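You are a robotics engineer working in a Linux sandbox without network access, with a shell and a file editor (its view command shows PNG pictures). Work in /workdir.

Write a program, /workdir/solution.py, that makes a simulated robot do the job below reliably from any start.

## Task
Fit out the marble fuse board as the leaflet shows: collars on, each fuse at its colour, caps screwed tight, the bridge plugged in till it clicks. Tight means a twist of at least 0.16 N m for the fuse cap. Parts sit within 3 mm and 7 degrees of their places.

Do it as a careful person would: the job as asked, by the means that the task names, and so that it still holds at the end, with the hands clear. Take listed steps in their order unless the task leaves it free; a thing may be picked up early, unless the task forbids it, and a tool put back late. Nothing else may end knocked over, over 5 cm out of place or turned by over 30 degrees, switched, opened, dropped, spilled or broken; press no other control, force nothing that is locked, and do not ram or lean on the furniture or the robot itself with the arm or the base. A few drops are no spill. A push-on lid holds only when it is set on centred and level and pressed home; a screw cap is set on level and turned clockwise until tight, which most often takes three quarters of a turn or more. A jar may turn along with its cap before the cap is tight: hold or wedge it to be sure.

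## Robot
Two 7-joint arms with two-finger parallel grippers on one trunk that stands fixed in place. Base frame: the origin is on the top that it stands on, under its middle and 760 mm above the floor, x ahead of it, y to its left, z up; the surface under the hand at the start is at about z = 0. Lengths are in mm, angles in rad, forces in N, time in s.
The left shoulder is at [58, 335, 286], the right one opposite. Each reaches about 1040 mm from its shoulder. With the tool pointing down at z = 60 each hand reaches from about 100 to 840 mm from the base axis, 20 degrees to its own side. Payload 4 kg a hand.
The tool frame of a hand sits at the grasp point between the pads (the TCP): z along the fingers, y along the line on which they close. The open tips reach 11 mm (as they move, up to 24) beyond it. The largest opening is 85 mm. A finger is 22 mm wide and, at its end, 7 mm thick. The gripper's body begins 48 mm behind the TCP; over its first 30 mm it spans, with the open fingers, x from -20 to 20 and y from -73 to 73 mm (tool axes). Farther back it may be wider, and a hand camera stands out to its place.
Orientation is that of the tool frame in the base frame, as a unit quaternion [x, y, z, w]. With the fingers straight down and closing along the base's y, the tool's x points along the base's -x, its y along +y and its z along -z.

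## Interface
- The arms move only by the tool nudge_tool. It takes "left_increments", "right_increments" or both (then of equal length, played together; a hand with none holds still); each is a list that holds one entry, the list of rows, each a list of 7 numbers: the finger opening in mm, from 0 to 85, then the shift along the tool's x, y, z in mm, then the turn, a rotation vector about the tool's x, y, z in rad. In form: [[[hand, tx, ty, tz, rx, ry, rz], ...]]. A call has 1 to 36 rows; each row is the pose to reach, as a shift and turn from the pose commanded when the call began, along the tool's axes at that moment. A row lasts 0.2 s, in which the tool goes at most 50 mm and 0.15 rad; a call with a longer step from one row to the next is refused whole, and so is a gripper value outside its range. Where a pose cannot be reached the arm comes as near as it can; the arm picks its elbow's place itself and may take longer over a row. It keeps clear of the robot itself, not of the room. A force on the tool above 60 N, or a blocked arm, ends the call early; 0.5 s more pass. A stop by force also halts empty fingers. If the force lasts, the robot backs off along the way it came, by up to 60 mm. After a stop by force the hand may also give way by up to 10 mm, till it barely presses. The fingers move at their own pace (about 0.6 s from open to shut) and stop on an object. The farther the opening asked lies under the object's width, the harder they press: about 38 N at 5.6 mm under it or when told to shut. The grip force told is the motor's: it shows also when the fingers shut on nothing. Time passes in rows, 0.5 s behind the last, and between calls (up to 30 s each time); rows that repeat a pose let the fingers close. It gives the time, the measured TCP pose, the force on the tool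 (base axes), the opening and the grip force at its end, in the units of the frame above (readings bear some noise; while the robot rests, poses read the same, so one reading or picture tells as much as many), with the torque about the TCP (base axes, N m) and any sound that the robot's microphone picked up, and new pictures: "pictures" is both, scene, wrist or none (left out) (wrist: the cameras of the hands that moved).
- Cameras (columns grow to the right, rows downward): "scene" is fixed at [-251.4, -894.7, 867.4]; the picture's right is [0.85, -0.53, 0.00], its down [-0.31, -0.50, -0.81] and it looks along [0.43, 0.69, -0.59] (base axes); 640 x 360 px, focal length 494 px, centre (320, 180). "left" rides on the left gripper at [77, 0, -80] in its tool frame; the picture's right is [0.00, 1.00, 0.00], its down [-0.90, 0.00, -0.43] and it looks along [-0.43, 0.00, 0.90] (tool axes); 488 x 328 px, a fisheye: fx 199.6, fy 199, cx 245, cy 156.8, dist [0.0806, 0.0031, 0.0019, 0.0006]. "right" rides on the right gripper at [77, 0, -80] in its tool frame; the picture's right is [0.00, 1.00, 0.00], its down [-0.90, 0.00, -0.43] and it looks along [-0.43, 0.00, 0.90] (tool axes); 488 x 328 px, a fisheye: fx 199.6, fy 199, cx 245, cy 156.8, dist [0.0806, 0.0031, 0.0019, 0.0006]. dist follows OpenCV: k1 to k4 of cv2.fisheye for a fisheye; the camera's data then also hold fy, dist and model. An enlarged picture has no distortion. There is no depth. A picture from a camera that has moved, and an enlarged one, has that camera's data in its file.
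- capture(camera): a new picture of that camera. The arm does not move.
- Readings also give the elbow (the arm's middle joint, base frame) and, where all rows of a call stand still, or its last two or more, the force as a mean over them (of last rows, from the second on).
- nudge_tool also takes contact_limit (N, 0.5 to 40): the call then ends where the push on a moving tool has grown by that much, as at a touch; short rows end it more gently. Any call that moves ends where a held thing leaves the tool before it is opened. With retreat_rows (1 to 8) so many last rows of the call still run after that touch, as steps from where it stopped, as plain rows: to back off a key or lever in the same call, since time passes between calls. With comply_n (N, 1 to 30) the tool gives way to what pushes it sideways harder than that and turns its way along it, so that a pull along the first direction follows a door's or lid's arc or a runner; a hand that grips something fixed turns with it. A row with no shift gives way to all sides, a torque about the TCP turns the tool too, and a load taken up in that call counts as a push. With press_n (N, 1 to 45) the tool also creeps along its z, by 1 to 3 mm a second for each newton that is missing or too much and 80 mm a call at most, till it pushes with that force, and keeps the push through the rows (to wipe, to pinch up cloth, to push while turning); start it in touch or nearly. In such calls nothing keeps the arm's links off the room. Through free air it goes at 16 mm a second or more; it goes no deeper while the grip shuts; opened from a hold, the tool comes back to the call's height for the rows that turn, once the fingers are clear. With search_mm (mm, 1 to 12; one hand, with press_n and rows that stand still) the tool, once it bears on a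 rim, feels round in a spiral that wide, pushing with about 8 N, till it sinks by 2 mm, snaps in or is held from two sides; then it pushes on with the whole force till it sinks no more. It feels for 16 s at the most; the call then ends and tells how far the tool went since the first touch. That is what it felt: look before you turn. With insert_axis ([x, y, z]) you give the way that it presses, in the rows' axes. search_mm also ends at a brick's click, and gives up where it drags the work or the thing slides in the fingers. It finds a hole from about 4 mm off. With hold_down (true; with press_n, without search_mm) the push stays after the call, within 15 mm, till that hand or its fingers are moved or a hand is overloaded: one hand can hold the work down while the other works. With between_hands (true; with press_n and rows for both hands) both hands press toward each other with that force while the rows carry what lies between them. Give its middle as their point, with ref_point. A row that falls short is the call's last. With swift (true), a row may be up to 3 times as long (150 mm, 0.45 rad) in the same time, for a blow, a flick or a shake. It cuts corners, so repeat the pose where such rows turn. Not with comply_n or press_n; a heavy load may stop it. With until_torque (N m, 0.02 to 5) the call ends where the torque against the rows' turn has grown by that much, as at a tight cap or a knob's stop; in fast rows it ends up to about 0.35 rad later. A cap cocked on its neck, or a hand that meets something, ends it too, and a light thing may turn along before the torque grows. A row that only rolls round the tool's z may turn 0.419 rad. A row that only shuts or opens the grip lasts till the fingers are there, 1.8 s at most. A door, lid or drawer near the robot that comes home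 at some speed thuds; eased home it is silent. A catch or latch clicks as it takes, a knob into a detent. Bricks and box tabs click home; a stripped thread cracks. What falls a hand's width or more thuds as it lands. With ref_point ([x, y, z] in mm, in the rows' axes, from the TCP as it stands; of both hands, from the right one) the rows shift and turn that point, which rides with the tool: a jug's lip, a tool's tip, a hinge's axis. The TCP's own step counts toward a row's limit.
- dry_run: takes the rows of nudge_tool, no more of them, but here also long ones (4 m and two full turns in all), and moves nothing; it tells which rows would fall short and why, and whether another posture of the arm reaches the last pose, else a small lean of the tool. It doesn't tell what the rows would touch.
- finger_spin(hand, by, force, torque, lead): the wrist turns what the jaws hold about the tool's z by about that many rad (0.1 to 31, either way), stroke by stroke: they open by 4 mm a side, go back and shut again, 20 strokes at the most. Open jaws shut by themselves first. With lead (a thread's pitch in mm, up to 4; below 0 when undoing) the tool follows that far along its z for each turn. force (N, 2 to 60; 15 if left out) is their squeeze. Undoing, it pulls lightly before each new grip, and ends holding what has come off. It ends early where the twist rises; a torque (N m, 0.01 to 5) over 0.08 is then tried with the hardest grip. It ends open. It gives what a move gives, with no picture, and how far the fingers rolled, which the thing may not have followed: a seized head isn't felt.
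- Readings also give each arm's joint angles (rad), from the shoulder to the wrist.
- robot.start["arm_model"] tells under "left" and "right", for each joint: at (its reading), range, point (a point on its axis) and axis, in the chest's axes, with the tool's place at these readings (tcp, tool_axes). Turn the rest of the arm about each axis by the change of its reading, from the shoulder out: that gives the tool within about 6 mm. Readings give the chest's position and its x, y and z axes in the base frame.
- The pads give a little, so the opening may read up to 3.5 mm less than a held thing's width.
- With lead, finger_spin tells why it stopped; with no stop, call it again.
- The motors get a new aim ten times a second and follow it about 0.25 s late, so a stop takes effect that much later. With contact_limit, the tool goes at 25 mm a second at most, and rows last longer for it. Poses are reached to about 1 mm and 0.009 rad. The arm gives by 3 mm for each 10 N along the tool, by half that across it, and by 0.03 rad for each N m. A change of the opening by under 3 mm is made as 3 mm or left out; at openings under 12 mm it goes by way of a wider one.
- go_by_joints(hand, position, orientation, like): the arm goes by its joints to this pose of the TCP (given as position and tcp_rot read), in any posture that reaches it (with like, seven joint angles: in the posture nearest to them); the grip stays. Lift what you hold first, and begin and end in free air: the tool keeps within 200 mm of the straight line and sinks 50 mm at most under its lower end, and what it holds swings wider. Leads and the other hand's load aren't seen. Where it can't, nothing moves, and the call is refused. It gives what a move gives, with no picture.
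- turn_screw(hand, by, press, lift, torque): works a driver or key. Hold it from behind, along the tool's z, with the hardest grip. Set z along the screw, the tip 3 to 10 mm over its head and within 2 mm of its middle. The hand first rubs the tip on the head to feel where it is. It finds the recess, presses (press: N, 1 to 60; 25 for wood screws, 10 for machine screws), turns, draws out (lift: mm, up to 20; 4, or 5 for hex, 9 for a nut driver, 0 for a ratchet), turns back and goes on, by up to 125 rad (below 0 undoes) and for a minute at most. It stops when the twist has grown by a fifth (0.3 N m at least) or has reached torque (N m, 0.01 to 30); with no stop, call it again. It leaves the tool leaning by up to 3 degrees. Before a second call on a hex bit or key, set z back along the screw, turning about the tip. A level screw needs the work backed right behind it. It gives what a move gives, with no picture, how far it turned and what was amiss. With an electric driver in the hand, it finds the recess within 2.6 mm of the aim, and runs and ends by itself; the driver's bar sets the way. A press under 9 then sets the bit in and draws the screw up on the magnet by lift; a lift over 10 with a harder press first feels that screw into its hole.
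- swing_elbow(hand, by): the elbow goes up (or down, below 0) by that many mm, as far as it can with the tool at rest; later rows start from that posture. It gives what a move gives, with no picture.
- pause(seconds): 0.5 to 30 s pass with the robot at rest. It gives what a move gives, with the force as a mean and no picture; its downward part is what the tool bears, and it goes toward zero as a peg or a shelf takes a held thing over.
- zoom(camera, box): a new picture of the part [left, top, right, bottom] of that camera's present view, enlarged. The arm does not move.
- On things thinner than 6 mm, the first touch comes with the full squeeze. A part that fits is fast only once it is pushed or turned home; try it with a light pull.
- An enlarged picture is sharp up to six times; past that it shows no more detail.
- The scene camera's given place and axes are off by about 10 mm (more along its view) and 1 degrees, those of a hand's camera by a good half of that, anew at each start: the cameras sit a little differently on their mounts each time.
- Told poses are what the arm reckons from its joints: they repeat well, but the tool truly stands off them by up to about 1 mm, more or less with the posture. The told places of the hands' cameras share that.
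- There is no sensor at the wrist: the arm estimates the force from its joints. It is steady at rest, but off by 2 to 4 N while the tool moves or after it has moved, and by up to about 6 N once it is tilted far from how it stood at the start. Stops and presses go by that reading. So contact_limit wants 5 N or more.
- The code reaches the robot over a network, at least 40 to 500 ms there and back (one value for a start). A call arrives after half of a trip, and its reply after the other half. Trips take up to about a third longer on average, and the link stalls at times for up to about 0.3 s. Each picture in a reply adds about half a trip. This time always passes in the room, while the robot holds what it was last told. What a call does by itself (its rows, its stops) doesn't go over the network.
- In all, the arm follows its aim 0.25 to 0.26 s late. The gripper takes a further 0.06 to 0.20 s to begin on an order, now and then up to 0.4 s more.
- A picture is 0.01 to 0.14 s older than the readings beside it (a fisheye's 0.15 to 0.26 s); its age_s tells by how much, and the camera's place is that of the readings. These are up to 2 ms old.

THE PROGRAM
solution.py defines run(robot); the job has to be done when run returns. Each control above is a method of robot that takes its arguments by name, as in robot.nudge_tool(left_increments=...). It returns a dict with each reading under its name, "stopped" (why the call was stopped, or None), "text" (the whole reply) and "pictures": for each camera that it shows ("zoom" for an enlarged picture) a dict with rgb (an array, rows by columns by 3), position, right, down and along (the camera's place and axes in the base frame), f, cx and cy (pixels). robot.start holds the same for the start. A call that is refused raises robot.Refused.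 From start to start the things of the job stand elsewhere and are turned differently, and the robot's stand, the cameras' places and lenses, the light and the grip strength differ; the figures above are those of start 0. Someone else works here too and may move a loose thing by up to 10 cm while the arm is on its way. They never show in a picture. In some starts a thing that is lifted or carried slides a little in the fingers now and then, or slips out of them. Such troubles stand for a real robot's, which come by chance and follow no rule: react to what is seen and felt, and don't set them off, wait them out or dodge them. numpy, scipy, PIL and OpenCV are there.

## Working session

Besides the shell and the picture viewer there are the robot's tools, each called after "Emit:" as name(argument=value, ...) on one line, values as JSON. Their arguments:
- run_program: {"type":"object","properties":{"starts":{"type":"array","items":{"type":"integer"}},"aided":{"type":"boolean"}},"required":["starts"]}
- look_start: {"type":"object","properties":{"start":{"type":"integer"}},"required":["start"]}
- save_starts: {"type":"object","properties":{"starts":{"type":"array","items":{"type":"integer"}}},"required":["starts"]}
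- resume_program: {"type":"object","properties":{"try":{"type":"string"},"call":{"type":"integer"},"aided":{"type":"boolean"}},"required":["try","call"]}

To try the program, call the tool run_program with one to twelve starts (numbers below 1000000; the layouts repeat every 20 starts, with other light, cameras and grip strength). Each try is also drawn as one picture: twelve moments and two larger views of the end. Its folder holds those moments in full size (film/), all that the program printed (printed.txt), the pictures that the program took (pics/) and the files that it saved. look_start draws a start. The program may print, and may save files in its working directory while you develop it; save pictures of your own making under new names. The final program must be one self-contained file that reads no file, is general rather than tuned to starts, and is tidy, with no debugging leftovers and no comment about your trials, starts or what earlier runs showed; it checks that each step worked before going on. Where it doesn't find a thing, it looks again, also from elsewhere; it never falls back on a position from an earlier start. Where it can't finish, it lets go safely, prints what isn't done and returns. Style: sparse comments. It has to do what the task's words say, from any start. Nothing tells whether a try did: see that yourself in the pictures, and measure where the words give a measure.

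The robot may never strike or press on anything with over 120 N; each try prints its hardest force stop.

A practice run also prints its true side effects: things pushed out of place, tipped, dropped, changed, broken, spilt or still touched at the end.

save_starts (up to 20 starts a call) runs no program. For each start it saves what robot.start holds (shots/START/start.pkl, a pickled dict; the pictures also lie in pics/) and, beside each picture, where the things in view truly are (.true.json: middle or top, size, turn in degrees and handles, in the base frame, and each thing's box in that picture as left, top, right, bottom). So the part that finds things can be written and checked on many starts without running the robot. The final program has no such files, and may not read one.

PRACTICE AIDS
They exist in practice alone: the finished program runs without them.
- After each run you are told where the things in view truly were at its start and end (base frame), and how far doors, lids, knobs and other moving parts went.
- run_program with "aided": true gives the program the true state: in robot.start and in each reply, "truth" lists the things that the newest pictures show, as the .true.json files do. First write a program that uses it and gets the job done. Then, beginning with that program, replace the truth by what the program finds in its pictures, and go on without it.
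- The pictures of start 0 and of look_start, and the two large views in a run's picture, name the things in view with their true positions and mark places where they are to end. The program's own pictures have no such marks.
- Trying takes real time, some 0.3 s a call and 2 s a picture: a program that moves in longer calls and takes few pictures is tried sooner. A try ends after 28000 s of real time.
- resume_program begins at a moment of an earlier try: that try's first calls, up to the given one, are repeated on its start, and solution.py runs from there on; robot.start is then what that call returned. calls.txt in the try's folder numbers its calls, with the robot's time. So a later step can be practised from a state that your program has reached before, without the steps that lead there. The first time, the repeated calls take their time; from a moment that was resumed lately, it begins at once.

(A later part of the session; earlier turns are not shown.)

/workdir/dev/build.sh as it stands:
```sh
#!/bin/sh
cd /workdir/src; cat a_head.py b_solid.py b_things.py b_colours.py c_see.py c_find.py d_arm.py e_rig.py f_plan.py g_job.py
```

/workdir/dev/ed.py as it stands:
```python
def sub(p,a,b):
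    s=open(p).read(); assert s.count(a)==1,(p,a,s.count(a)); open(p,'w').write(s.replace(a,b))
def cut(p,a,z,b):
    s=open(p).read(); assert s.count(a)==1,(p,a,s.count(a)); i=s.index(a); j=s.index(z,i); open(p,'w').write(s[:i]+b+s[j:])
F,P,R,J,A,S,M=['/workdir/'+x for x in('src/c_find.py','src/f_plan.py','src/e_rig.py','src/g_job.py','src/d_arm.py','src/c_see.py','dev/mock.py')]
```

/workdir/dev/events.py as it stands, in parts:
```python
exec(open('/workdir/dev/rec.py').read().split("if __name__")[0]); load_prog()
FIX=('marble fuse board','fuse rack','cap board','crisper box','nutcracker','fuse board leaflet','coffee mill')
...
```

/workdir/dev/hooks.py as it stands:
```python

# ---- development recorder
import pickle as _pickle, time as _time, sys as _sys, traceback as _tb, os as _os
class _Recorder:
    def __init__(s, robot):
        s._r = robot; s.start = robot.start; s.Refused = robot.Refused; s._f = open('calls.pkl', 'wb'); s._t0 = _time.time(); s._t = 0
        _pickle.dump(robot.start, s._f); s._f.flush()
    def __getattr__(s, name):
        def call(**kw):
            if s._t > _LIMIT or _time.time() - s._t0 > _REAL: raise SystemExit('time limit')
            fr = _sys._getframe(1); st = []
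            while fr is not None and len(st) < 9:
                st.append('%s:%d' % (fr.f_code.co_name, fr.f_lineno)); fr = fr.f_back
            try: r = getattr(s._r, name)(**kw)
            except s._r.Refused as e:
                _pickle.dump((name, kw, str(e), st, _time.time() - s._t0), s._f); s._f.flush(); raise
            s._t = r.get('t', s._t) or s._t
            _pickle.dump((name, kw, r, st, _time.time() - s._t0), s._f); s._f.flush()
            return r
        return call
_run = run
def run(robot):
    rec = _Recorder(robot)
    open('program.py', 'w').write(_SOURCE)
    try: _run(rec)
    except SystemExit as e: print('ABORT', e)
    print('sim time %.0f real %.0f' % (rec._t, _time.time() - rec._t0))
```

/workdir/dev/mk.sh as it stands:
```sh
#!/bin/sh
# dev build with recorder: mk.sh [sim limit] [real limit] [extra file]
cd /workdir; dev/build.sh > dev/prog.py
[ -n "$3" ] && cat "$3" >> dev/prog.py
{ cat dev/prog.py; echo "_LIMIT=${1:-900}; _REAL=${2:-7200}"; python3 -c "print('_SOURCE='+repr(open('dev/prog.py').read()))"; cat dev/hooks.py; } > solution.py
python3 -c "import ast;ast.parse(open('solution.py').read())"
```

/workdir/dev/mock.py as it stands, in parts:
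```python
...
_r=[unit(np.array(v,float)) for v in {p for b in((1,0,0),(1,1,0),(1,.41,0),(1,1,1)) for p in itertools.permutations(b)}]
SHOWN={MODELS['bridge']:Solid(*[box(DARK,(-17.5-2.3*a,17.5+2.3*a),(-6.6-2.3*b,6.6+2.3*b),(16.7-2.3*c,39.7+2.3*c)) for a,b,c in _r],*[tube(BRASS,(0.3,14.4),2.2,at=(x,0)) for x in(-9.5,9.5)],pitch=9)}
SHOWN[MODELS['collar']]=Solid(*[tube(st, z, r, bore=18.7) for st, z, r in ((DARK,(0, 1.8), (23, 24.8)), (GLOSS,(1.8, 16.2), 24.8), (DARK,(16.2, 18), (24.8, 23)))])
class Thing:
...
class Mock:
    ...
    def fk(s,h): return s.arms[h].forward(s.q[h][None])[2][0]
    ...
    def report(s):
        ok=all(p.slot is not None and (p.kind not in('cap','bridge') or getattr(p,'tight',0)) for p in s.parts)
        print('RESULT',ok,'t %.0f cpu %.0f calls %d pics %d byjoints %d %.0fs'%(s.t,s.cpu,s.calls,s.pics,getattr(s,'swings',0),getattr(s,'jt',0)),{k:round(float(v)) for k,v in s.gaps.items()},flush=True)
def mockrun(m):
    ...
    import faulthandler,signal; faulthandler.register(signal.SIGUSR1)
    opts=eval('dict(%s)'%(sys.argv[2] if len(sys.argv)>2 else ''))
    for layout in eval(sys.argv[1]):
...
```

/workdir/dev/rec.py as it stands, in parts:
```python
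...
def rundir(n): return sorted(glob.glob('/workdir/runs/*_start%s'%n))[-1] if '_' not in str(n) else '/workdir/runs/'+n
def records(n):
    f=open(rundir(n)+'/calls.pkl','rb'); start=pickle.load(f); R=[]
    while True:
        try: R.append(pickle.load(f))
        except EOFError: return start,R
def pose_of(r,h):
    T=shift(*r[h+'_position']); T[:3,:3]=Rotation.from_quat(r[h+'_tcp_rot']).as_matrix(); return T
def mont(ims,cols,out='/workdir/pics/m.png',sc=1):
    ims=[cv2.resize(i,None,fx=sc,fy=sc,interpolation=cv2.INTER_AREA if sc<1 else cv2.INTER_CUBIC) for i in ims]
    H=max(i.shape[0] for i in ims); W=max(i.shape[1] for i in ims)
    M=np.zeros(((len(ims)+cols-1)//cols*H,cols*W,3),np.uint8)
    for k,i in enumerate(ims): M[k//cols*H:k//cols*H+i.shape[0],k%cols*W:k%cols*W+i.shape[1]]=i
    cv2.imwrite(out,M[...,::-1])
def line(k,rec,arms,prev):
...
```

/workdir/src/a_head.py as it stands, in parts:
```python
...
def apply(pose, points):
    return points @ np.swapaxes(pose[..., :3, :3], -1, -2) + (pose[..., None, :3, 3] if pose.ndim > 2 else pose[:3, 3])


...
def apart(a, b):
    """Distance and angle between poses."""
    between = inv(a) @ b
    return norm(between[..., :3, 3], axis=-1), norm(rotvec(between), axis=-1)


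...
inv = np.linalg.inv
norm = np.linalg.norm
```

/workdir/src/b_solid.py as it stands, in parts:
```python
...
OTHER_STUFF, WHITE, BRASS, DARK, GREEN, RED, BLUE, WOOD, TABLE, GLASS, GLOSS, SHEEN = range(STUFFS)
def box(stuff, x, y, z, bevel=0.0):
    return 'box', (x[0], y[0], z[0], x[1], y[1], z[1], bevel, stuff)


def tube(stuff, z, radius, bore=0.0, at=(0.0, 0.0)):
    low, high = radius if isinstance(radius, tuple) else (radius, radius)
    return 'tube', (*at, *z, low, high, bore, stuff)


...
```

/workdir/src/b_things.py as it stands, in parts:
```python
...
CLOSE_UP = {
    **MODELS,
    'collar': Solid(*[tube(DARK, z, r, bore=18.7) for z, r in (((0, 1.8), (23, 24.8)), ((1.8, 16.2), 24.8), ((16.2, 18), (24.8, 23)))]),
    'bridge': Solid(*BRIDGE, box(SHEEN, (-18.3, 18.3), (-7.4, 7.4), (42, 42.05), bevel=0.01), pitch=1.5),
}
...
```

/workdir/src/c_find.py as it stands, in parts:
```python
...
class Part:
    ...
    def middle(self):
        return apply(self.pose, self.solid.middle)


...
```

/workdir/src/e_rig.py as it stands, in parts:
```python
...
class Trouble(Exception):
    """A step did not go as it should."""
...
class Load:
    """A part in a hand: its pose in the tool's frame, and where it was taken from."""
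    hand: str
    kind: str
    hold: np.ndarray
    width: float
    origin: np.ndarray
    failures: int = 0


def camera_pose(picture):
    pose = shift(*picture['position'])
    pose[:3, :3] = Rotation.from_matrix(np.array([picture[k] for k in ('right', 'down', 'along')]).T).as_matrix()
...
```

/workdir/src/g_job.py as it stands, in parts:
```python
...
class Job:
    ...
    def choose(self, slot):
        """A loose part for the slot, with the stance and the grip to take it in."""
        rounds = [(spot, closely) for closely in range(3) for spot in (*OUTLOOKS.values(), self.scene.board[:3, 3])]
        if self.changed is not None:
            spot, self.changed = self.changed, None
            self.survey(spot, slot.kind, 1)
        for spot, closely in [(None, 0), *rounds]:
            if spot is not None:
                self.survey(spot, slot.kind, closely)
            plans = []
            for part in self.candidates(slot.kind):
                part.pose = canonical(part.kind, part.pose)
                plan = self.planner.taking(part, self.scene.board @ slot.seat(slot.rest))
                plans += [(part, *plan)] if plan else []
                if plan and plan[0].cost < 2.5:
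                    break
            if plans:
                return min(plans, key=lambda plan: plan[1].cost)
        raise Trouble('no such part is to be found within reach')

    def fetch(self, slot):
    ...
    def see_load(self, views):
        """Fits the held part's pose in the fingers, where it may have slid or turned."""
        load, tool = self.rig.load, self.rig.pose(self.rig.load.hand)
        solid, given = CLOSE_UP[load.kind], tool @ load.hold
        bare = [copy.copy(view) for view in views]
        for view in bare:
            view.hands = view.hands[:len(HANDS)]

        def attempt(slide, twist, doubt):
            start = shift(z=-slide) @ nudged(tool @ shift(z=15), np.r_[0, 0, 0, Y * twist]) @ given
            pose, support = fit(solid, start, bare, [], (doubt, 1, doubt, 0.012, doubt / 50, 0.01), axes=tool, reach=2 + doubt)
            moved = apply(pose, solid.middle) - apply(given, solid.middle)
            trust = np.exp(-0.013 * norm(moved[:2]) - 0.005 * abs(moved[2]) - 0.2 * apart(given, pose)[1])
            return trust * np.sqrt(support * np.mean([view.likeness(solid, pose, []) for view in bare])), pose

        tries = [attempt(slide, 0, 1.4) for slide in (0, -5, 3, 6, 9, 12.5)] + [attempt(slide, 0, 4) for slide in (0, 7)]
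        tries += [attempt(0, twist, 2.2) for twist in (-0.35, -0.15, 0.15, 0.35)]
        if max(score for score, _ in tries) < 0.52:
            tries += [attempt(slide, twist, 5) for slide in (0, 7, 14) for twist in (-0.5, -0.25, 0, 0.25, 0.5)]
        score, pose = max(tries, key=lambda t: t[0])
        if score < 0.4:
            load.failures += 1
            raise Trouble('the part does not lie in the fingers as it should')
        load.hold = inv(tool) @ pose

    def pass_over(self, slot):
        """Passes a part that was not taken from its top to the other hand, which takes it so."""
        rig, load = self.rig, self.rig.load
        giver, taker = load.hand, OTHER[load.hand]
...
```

```bash
cd /workdir; python3 - <<'E'
exec(open('/workdir/dev/ed.py').read())
H='/workdir/dev/hooks.py'
open(H,'w').write('''

# ---- development recorder
import pickle as _pickle, time as _time, sys as _sys, traceback as _tb, os as _os
class _Recorder:
    def __init__(s, robot):
        s._r = robot; s.start = robot.start; s.Refused = robot.Refused; s._n = 0; s._f = open('calls00.pkl', 'wb'); s._t0 = _time.time(); s._t = 0
        s._put(robot.start)
    def _put(s, x):
        if s._f.tell() > 18e6: s._n += 1; s._f.close(); s._f = open('calls%02d.pkl' % s._n, 'wb')
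        _pickle.dump(x, s._f); s._f.flush()
    def __getattr__(s, name):
        def call(**kw):
            if s._t > _LIMIT or _time.time() - s._t0 > _REAL: raise SystemExit('time limit')
            fr = _sys._getframe(1); st = []
            while fr is not None and len(st) < 9:
                st.append('%s:%d' % (fr.f_code.co_name, fr.f_lineno)); fr = fr.f_back
            try: r = getattr(s._r, name)(**kw)
            except s._r.Refused as e:
                s._put((name, kw, str(e), st, _time.time() - s._t0)); raise
            s._t = r.get('t', s._t) or s._t
            c = dict(r)
            if r.get('pictures'): c['pictures'] = {k: dict(p, rgb=cv2.imencode('.png', p['rgb'])[1].tobytes()) for k, p in r['pictures'].items()}
            s._put((name, kw, c, st, _time.time() - s._t0))
            return r
        return call
_run = run
def run(robot):
    rec = _Recorder(robot)
    open('program.py', 'w').write(_SOURCE)
    try: _run(rec)
    except SystemExit as e: print('ABORT', e)
    print('sim time %.0f real %.0f' % (rec._t, _time.time() - rec._t0))
''')
cut('/workdir/dev/rec.py',"def records(n):","def pose_of","""def records(n):
    R=[]
    for p in sorted(glob.glob(rundir(n)+'/calls*.pkl')):
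        f=open(p,'rb')
        while True:
            try: R.append(pickle.load(f))
            except EOFError: break
    for rec in R[1:]:
        if not isinstance(rec[2],str):
            for p in (rec[2].get('pictures') or {}).values():
                if isinstance(p['rgb'],bytes): p['rgb']=cv2.imdecode(np.frombuffer(p['rgb'],np.uint8),1)
    return R[0],R[1:]
""")
E
cat > /tmp/m14.py <<'E'
exec(open('/workdir/dev/mock.py').read().split("if __name__")[0])
m=Mock(14,log=True,stop=3)
ex=Job.examine
def examine(s,hand,part,others):
    r=ex(s,hand,part,others); print('EXAMINE',part.kind,part.middle.round(),round(part.score,2),'->',r and (r.middle.round(),round(r.score,2)),'pic',m.pics)
    if s.false: print('FALSE',s.false); raise SystemExit
    return r
Job.examine=examine
mockrun(m)
E
mkdir -p pics; timeout 500 python3 -u /tmp/m14.py 2>&1 | grep -E "EXAM|FALSE|socket" | tail -30
```

```text
EXAMINE blue fuse [300. 365.  35.] 0.7 -> (array([300., 365.,  35.]), 0.84) pic 7
EXAMINE green fuse [300. 291.  35.] 0.67 -> (array([300., 290.,  35.]), 0.87) pic 8
EXAMINE red fuse [300. 215.  35.] 0.61 -> (array([300., 215.,  35.]), 0.85) pic 9
EXAMINE collar [194. 432.   9.] 0.43 -> (array([194., 432.,  10.]), 0.48) pic 10
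EXAMINE bridge [517. 424.   9.] 0.43 -> None pic 11
EXAMINE collar [225. 290.  19.] 0.43 -> (array([225., 290.,  20.]), 0.51) pic 12
EXAMINE collar [231. 197.  19.] 0.42 -> (array([231., 197.,  19.]), 0.51) pic 13
EXAMINE cap [ 212. -370.   18.] 0.88 -> (array([ 212., -370.,   18.]), 0.9) pic 18
EXAMINE bridge [ 272. -376.    9.] 0.85 -> (array([ 272., -376.,    9.]), 0.9) pic 19
EXAMINE cap [ 226. -230.   29.] 0.81 -> (array([ 225., -230.,   28.]), 0.86) pic 20
EXAMINE cap [ 196. -159.   28.] 0.79 -> (array([ 195., -158.,   25.]), 0.85) pic 21
EXAMINE bridge [ 487. -415.    9.] 0.37 -> None pic 22
EXAMINE collar [231. 197.  19.] 0.51 -> (array([230., 197.,  18.]), 0.52) pic 23
   [mock 152] seated collar on the green socket off 0.6
EXAMINE collar [225. 290.  20.] 0.51 -> (array([225., 290.,  19.]), 0.51) pic 27
   [mock 174] seated collar on the red socket off 0.2
EXAMINE collar [194. 432.  10.] 0.48 -> None pic 31
collar on the blue socket: the part is not where it was
EXAMINE green fuse [300. 292.  35.] 0.69 -> (array([300., 291.,  35.]), 0.83) pic 33
FALSE [array([193.81, 431.72,   9.7 ])]
Not done: collar on the blue socket, green fuse, red fuse, blue fuse, cap on the green socket, cap on the red socket, cap on the blue socket, bridge
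```

```bash
cd /workdir; timeout 500 python3 -u dev/mock.py "[13]" "skip=9,log=False" 2>&1 | tail
```

```text
=== layout 13
   [mock 178] search bridge off 0.4
The fuse board is fitted out.
RESULT True t 198 cpu 32 calls 90 pics 27 byjoints 20 65s {'leaflet': 128, 'mill': 97, 'nut': 47, 'door': 181, 'crisper': 149, 'arms': 98, 'post': 119, '-swivel': -102, 'hands': 9}
```

```bash
cd /workdir; cat > /tmp/m13.py <<'E'
exec(open('/workdir/dev/mock.py').read().split("if __name__")[0])
m=Mock(int(sys.argv[1]),**eval('dict(%s)'%(sys.argv[2] if len(sys.argv)>2 else '')))
sl=Job.see_load
def see_load(s,views):
    before=s.rig.load.hold.copy()
    sl(s,views); L=s.rig.load; p=[p for p in m.parts if L.hand in p.by][0]
    true=inv(m.fk(L.hand))@p.pose; mid=p.solid.middle
    d=lambda h:((apply(h,mid)-apply(true,mid)).round(1),round(float(np.arccos(min(1,h[:3,2]@true[:3,2]))),2))
    print('LOAD',L.kind,'before',*d(before),'after',*d(L.hold),'pic',m.pics)
    if L.kind=='bridge': cv2.imwrite('/workdir/pics/ld%d.png'%m.pics,views[0].rgb[...,::-1].astype(np.uint8))
Job.see_load=see_load
mockrun(m); m.report()
E
timeout 560 python3 -u /tmp/m13.py 13 2>&1 | tail -40
```

```text
LOAD collar before [-0.2 -0.1  0.4] 0.01 after [-0.2 -0.   0.4] 0.01 pic 29
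LOAD collar before [0.1 0.1 0.2] 0.02 after [-0.2 -0.1  0.5] 0.0 pic 32
LOAD collar before [-0.2 -0.1  0.5] 0.0 after [-0.3 -0.1  0.5] 0.0 pic 33
LOAD green fuse before [ 0.2 -0.1 -0.1] 0.0 after [ 0.1 -0.   0.1] 0.0 pic 36
LOAD green fuse before [ 0.1 -0.   0.1] 0.0 after [ 0.  -0.   0.1] 0.0 pic 37
LOAD red fuse before [ 0.1 -0.  -0. ] 0.0 after [ 0.2  0.  -0. ] 0.0 pic 40
LOAD red fuse before [ 0.2  0.  -0. ] 0.0 after [ 0.2 -0.  -0.1] 0.0 pic 41
LOAD blue fuse before [ 0.3 -0.1 -0.2] 0.01 after [-0.2 -0.   0.3] 0.0 pic 44
LOAD blue fuse before [-0.2 -0.   0.3] 0.0 after [-0.2 -0.   0.3] 0.0 pic 45
LOAD cap before [ 0.1 -0.   0.1] 0.0 after [-0.2  0.   0.5] 0.01 pic 48
LOAD cap before [-0.2  0.   0.5] 0.01 after [-0.2  0.   0.5] 0.0 pic 49
LOAD cap before [ 0.2 -0.  -0.2] 0.0 after [-0.1  0.   0.4] 0.01 pic 54
LOAD cap before [-0.1  0.   0.4] 0.01 after [-0.1  0.   0.4] 0.0 pic 55
LOAD cap before [ 0.2 -0.1 -0.1] 0.01 after [-0.2 -0.   0.6] 0.01 pic 60
LOAD cap before [-0.2 -0.   0.6] 0.01 after [-0.3  0.   0.5] 0.01 pic 61
LOAD bridge before [ 0.5 -0.  -0.2] 0.01 after [ 0.2 -0.   0. ] 0.01 pic 67
LOAD bridge before [-0.  -0.1 -0.2] 0.01 after [-0.6 -0.1  1.2] 0.02 pic 68
LOAD bridge before [-0.6 -0.1  1.2] 0.02 after [-1.7 -0.3  1.8] 0.12 pic 69
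LOAD bridge before [-1.7 -0.3  1.8] 0.12 after [-1.7 -0.3  1.8] 0.19 pic 70
LOAD bridge before [-1.7 -0.3  1.8] 0.19 after [-2.4 -0.5  2.5] 0.2 pic 71
   [mock 766] touch load 
bridge: the part does not go into its place
LOAD bridge before [-2.4 -0.5  2.5] 0.2 after [-2.3 -0.4  2.2] 0.22 pic 72
LOAD bridge before [-2.3 -0.4  2.2] 0.22 after [-2.2 -0.5  2. ] 0.22 pic 73
   [mock 783] touch load 
bridge: the part does not go into its place
LOAD bridge before [-2.2 -0.5  2. ] 0.22 after [-2.1 -0.4  2. ] 0.2 pic 74
LOAD bridge before [-2.1 -0.4  2. ] 0.2 after [-2.3 -0.6  2.2] 0.21 pic 75
   [mock 794] touch load 
bridge: the part does not go into its place
   [mock 808] touch load 
   [mock 809] let go of bridge gap 0 [ 303. -405.    3.]
LOAD bridge before [ 0.1 -0.1 -0.1] 0.0 after [ 0.  -0.   0.1] 0.01 pic 81
LOAD bridge before [-0.1 -0.  -0.1] 0.01 after [-0.8 -0.1  1.1] 0.01 pic 82
LOAD bridge before [-0.8 -0.1  1.1] 0.01 after [-1.3 -0.2  2.2] 0.13 pic 83
LOAD bridge before [-1.3 -0.2  2.2] 0.13 after [-1.1 -0.1  1.5] 0.03 pic 84
LOAD bridge before [-1.1 -0.1  1.5] 0.03 after [-0.8 -0.1  1.2] 0.01 pic 85
   [mock 900] search bridge off 1.4
The fuse board is fitted out.
RESULT True t 912 cpu 80 calls 356 pics 85 byjoints 49 142s {'leaflet': 94, 'mill': 80, 'nut': 30, 'door': 169, 'crisper': 40, 'arms': 92, 'post': 30, '-swivel': -102, 'hands': 9}
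```

```bash
cd /workdir; python3 - <<'E'
exec(open('/workdir/dev/ed.py').read())
sub(J,"""        raise Trouble('no such part is to be found within reach')
""","""        self.false.clear()
        raise Trouble('no such part is to be found within reach')
""")
sub(R,"""    failures: int = 0
""","""    failures: int = 0

    def __post_init__(self):
        self.settled = self.hold
""")
sub(J,"solid, given = CLOSE_UP[load.kind], tool @ load.hold","solid, given = CLOSE_UP[load.kind], tool @ load.settled")
sub(J,"""        load.hold = inv(tool) @ pose

""","""        load.hold = inv(tool) @ pose
        if norm(apply(pose, solid.middle) - apply(given, solid.middle)) > 4 or apart(given, pose)[1] > 0.2:
            load.settled = load.hold

""")
sub(M,"(DARK,(16.2, 18), (24.8, 23)))])","(DARK,(16.2, 18), (24.8, 23)))],*[tube(SHEEN, (z, z + 0.05), 23, bore=19.4) for z in (-0.05, 18)])")
sub(M,"for x in(-9.5,9.5)],pitch=9)}","for x in(-9.5,9.5)],box(SHEEN, (-17.5, 17.5), (-6.6, 6.6), (42, 42.05), bevel=0.01),pitch=9)}")
E
(timeout 560 python3 -u /tmp/m13.py 14 > /tmp/m0.txt 2>&1 &) ; timeout 560 python3 -u /tmp/m13.py 13 2>&1 | tail -12; sleep 10; tail -8 /tmp/m0.txt; head -8 /tmp/m0.txt
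```

```text
LOAD cap before [ 0.3 -0.  -0.1] 0.0 after [-0.   0.   0.4] 0.01 pic 54
LOAD cap before [-0.   0.   0.4] 0.01 after [-0.   0.   0.3] 0.0 pic 55
LOAD cap before [ 0.2  0.1 -0.1] 0.01 after [-0.   0.   0.4] 0.0 pic 60
LOAD cap before [-0.   0.   0.4] 0.0 after [0.1 0.1 0.2] 0.0 pic 61
LOAD bridge before [ 0.3 -0.1 -0.1] 0.01 after [ 0.2 -0.   0.1] 0.0 pic 67
LOAD bridge before [-0.1 -0.1 -0.2] 0.0 after [-0.   0.   0.1] 0.0 pic 68
LOAD bridge before [-0.   0.   0.1] 0.0 after [-1.  -0.1  1.1] 0.11 pic 69
LOAD bridge before [-1.  -0.1  1.1] 0.11 after [-0.3 -0.   0.5] 0.0 pic 70
LOAD bridge before [-0.3 -0.   0.5] 0.0 after [-0.1  0.   0.5] 0.01 pic 71
   [mock 773] search bridge off 0.5
The fuse board is fitted out.
RESULT True t 792 cpu 66 calls 287 pics 71 byjoints 38 125s {'leaflet': 94, 'mill': 82, 'nut': 30, 'door': 169, 'crisper': 42, 'arms': 93, 'post': 17, '-swivel': -102, 'hands': 9}
LOAD cap before [-0.1  0.   0.5] 0.0 after [0.1 0.  0.4] 0.02 pic 63
LOAD bridge before [ 0.3 -0.1 -0. ] 0.0 after [ 0.1  0.  -0. ] 0.01 pic 69
LOAD bridge before [-0.1  0.1  0.1] 0.01 after [-0.3  0.1  0.6] 0.01 pic 70
LOAD bridge before [-0.3  0.1  0.6] 0.01 after [-0.7  0.1  1. ] 0.01 pic 71
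   [mock 801] search bridge off 1.1
   [mock 816] touch hand on ['bridge'] (array([-9.,  8., 41.]), array([-11.,   4.,  25.]), array([ 0., -0., -1.]))
The fuse board is fitted out.
RESULT True t 833 cpu 68 calls 303 pics 73 byjoints 42 141s {'leaflet': 118, 'mill': 103, 'nut': 30, 'door': 134, 'crisper': 25, 'arms': 98, 'post': 44, '-swivel': -91, 'hands': 6}
LOAD collar before [-0.2 -0.  -0.2] 0.01 after [-0.6  0.   0.9] 0.01 pic 24
LOAD collar before [-0.6  0.   0.9] 0.01 after [-0.3  0.   0.5] 0.0 pic 25
LOAD collar before [-0.4 -0.   0.7] 0.01 after [-0.5  0.   0.7] 0.01 pic 28
LOAD collar before [-0.5  0.   0.7] 0.01 after [-0.5 -0.   0.8] 0.0 pic 29
LOAD collar before [-1.7 -0.   2.5] 0.01 after [-0.5  0.1  0.8] 0.0 pic 34
LOAD collar before [-0.5  0.1  0.8] 0.0 after [-0.4  0.1  0.6] 0.0 pic 35
LOAD green fuse before [ 0.2 -0.  -0. ] 0.01 after [-0.3  0.1  0.5] 0.0 pic 38
LOAD green fuse before [-0.3  0.1  0.5] 0.0 after [-0.4  0.   0.7] 0.0 pic 39
```

```bash
cd /workdir; dev/mk.sh 1600 11000; (nohup python3 -u dev/mock.py "list(range(20))" "slip=0.012,mover=0.3,shuffle=0.25,seed=7" > /tmp/m3.txt 2>&1 &)
```

```text
(no output)
```

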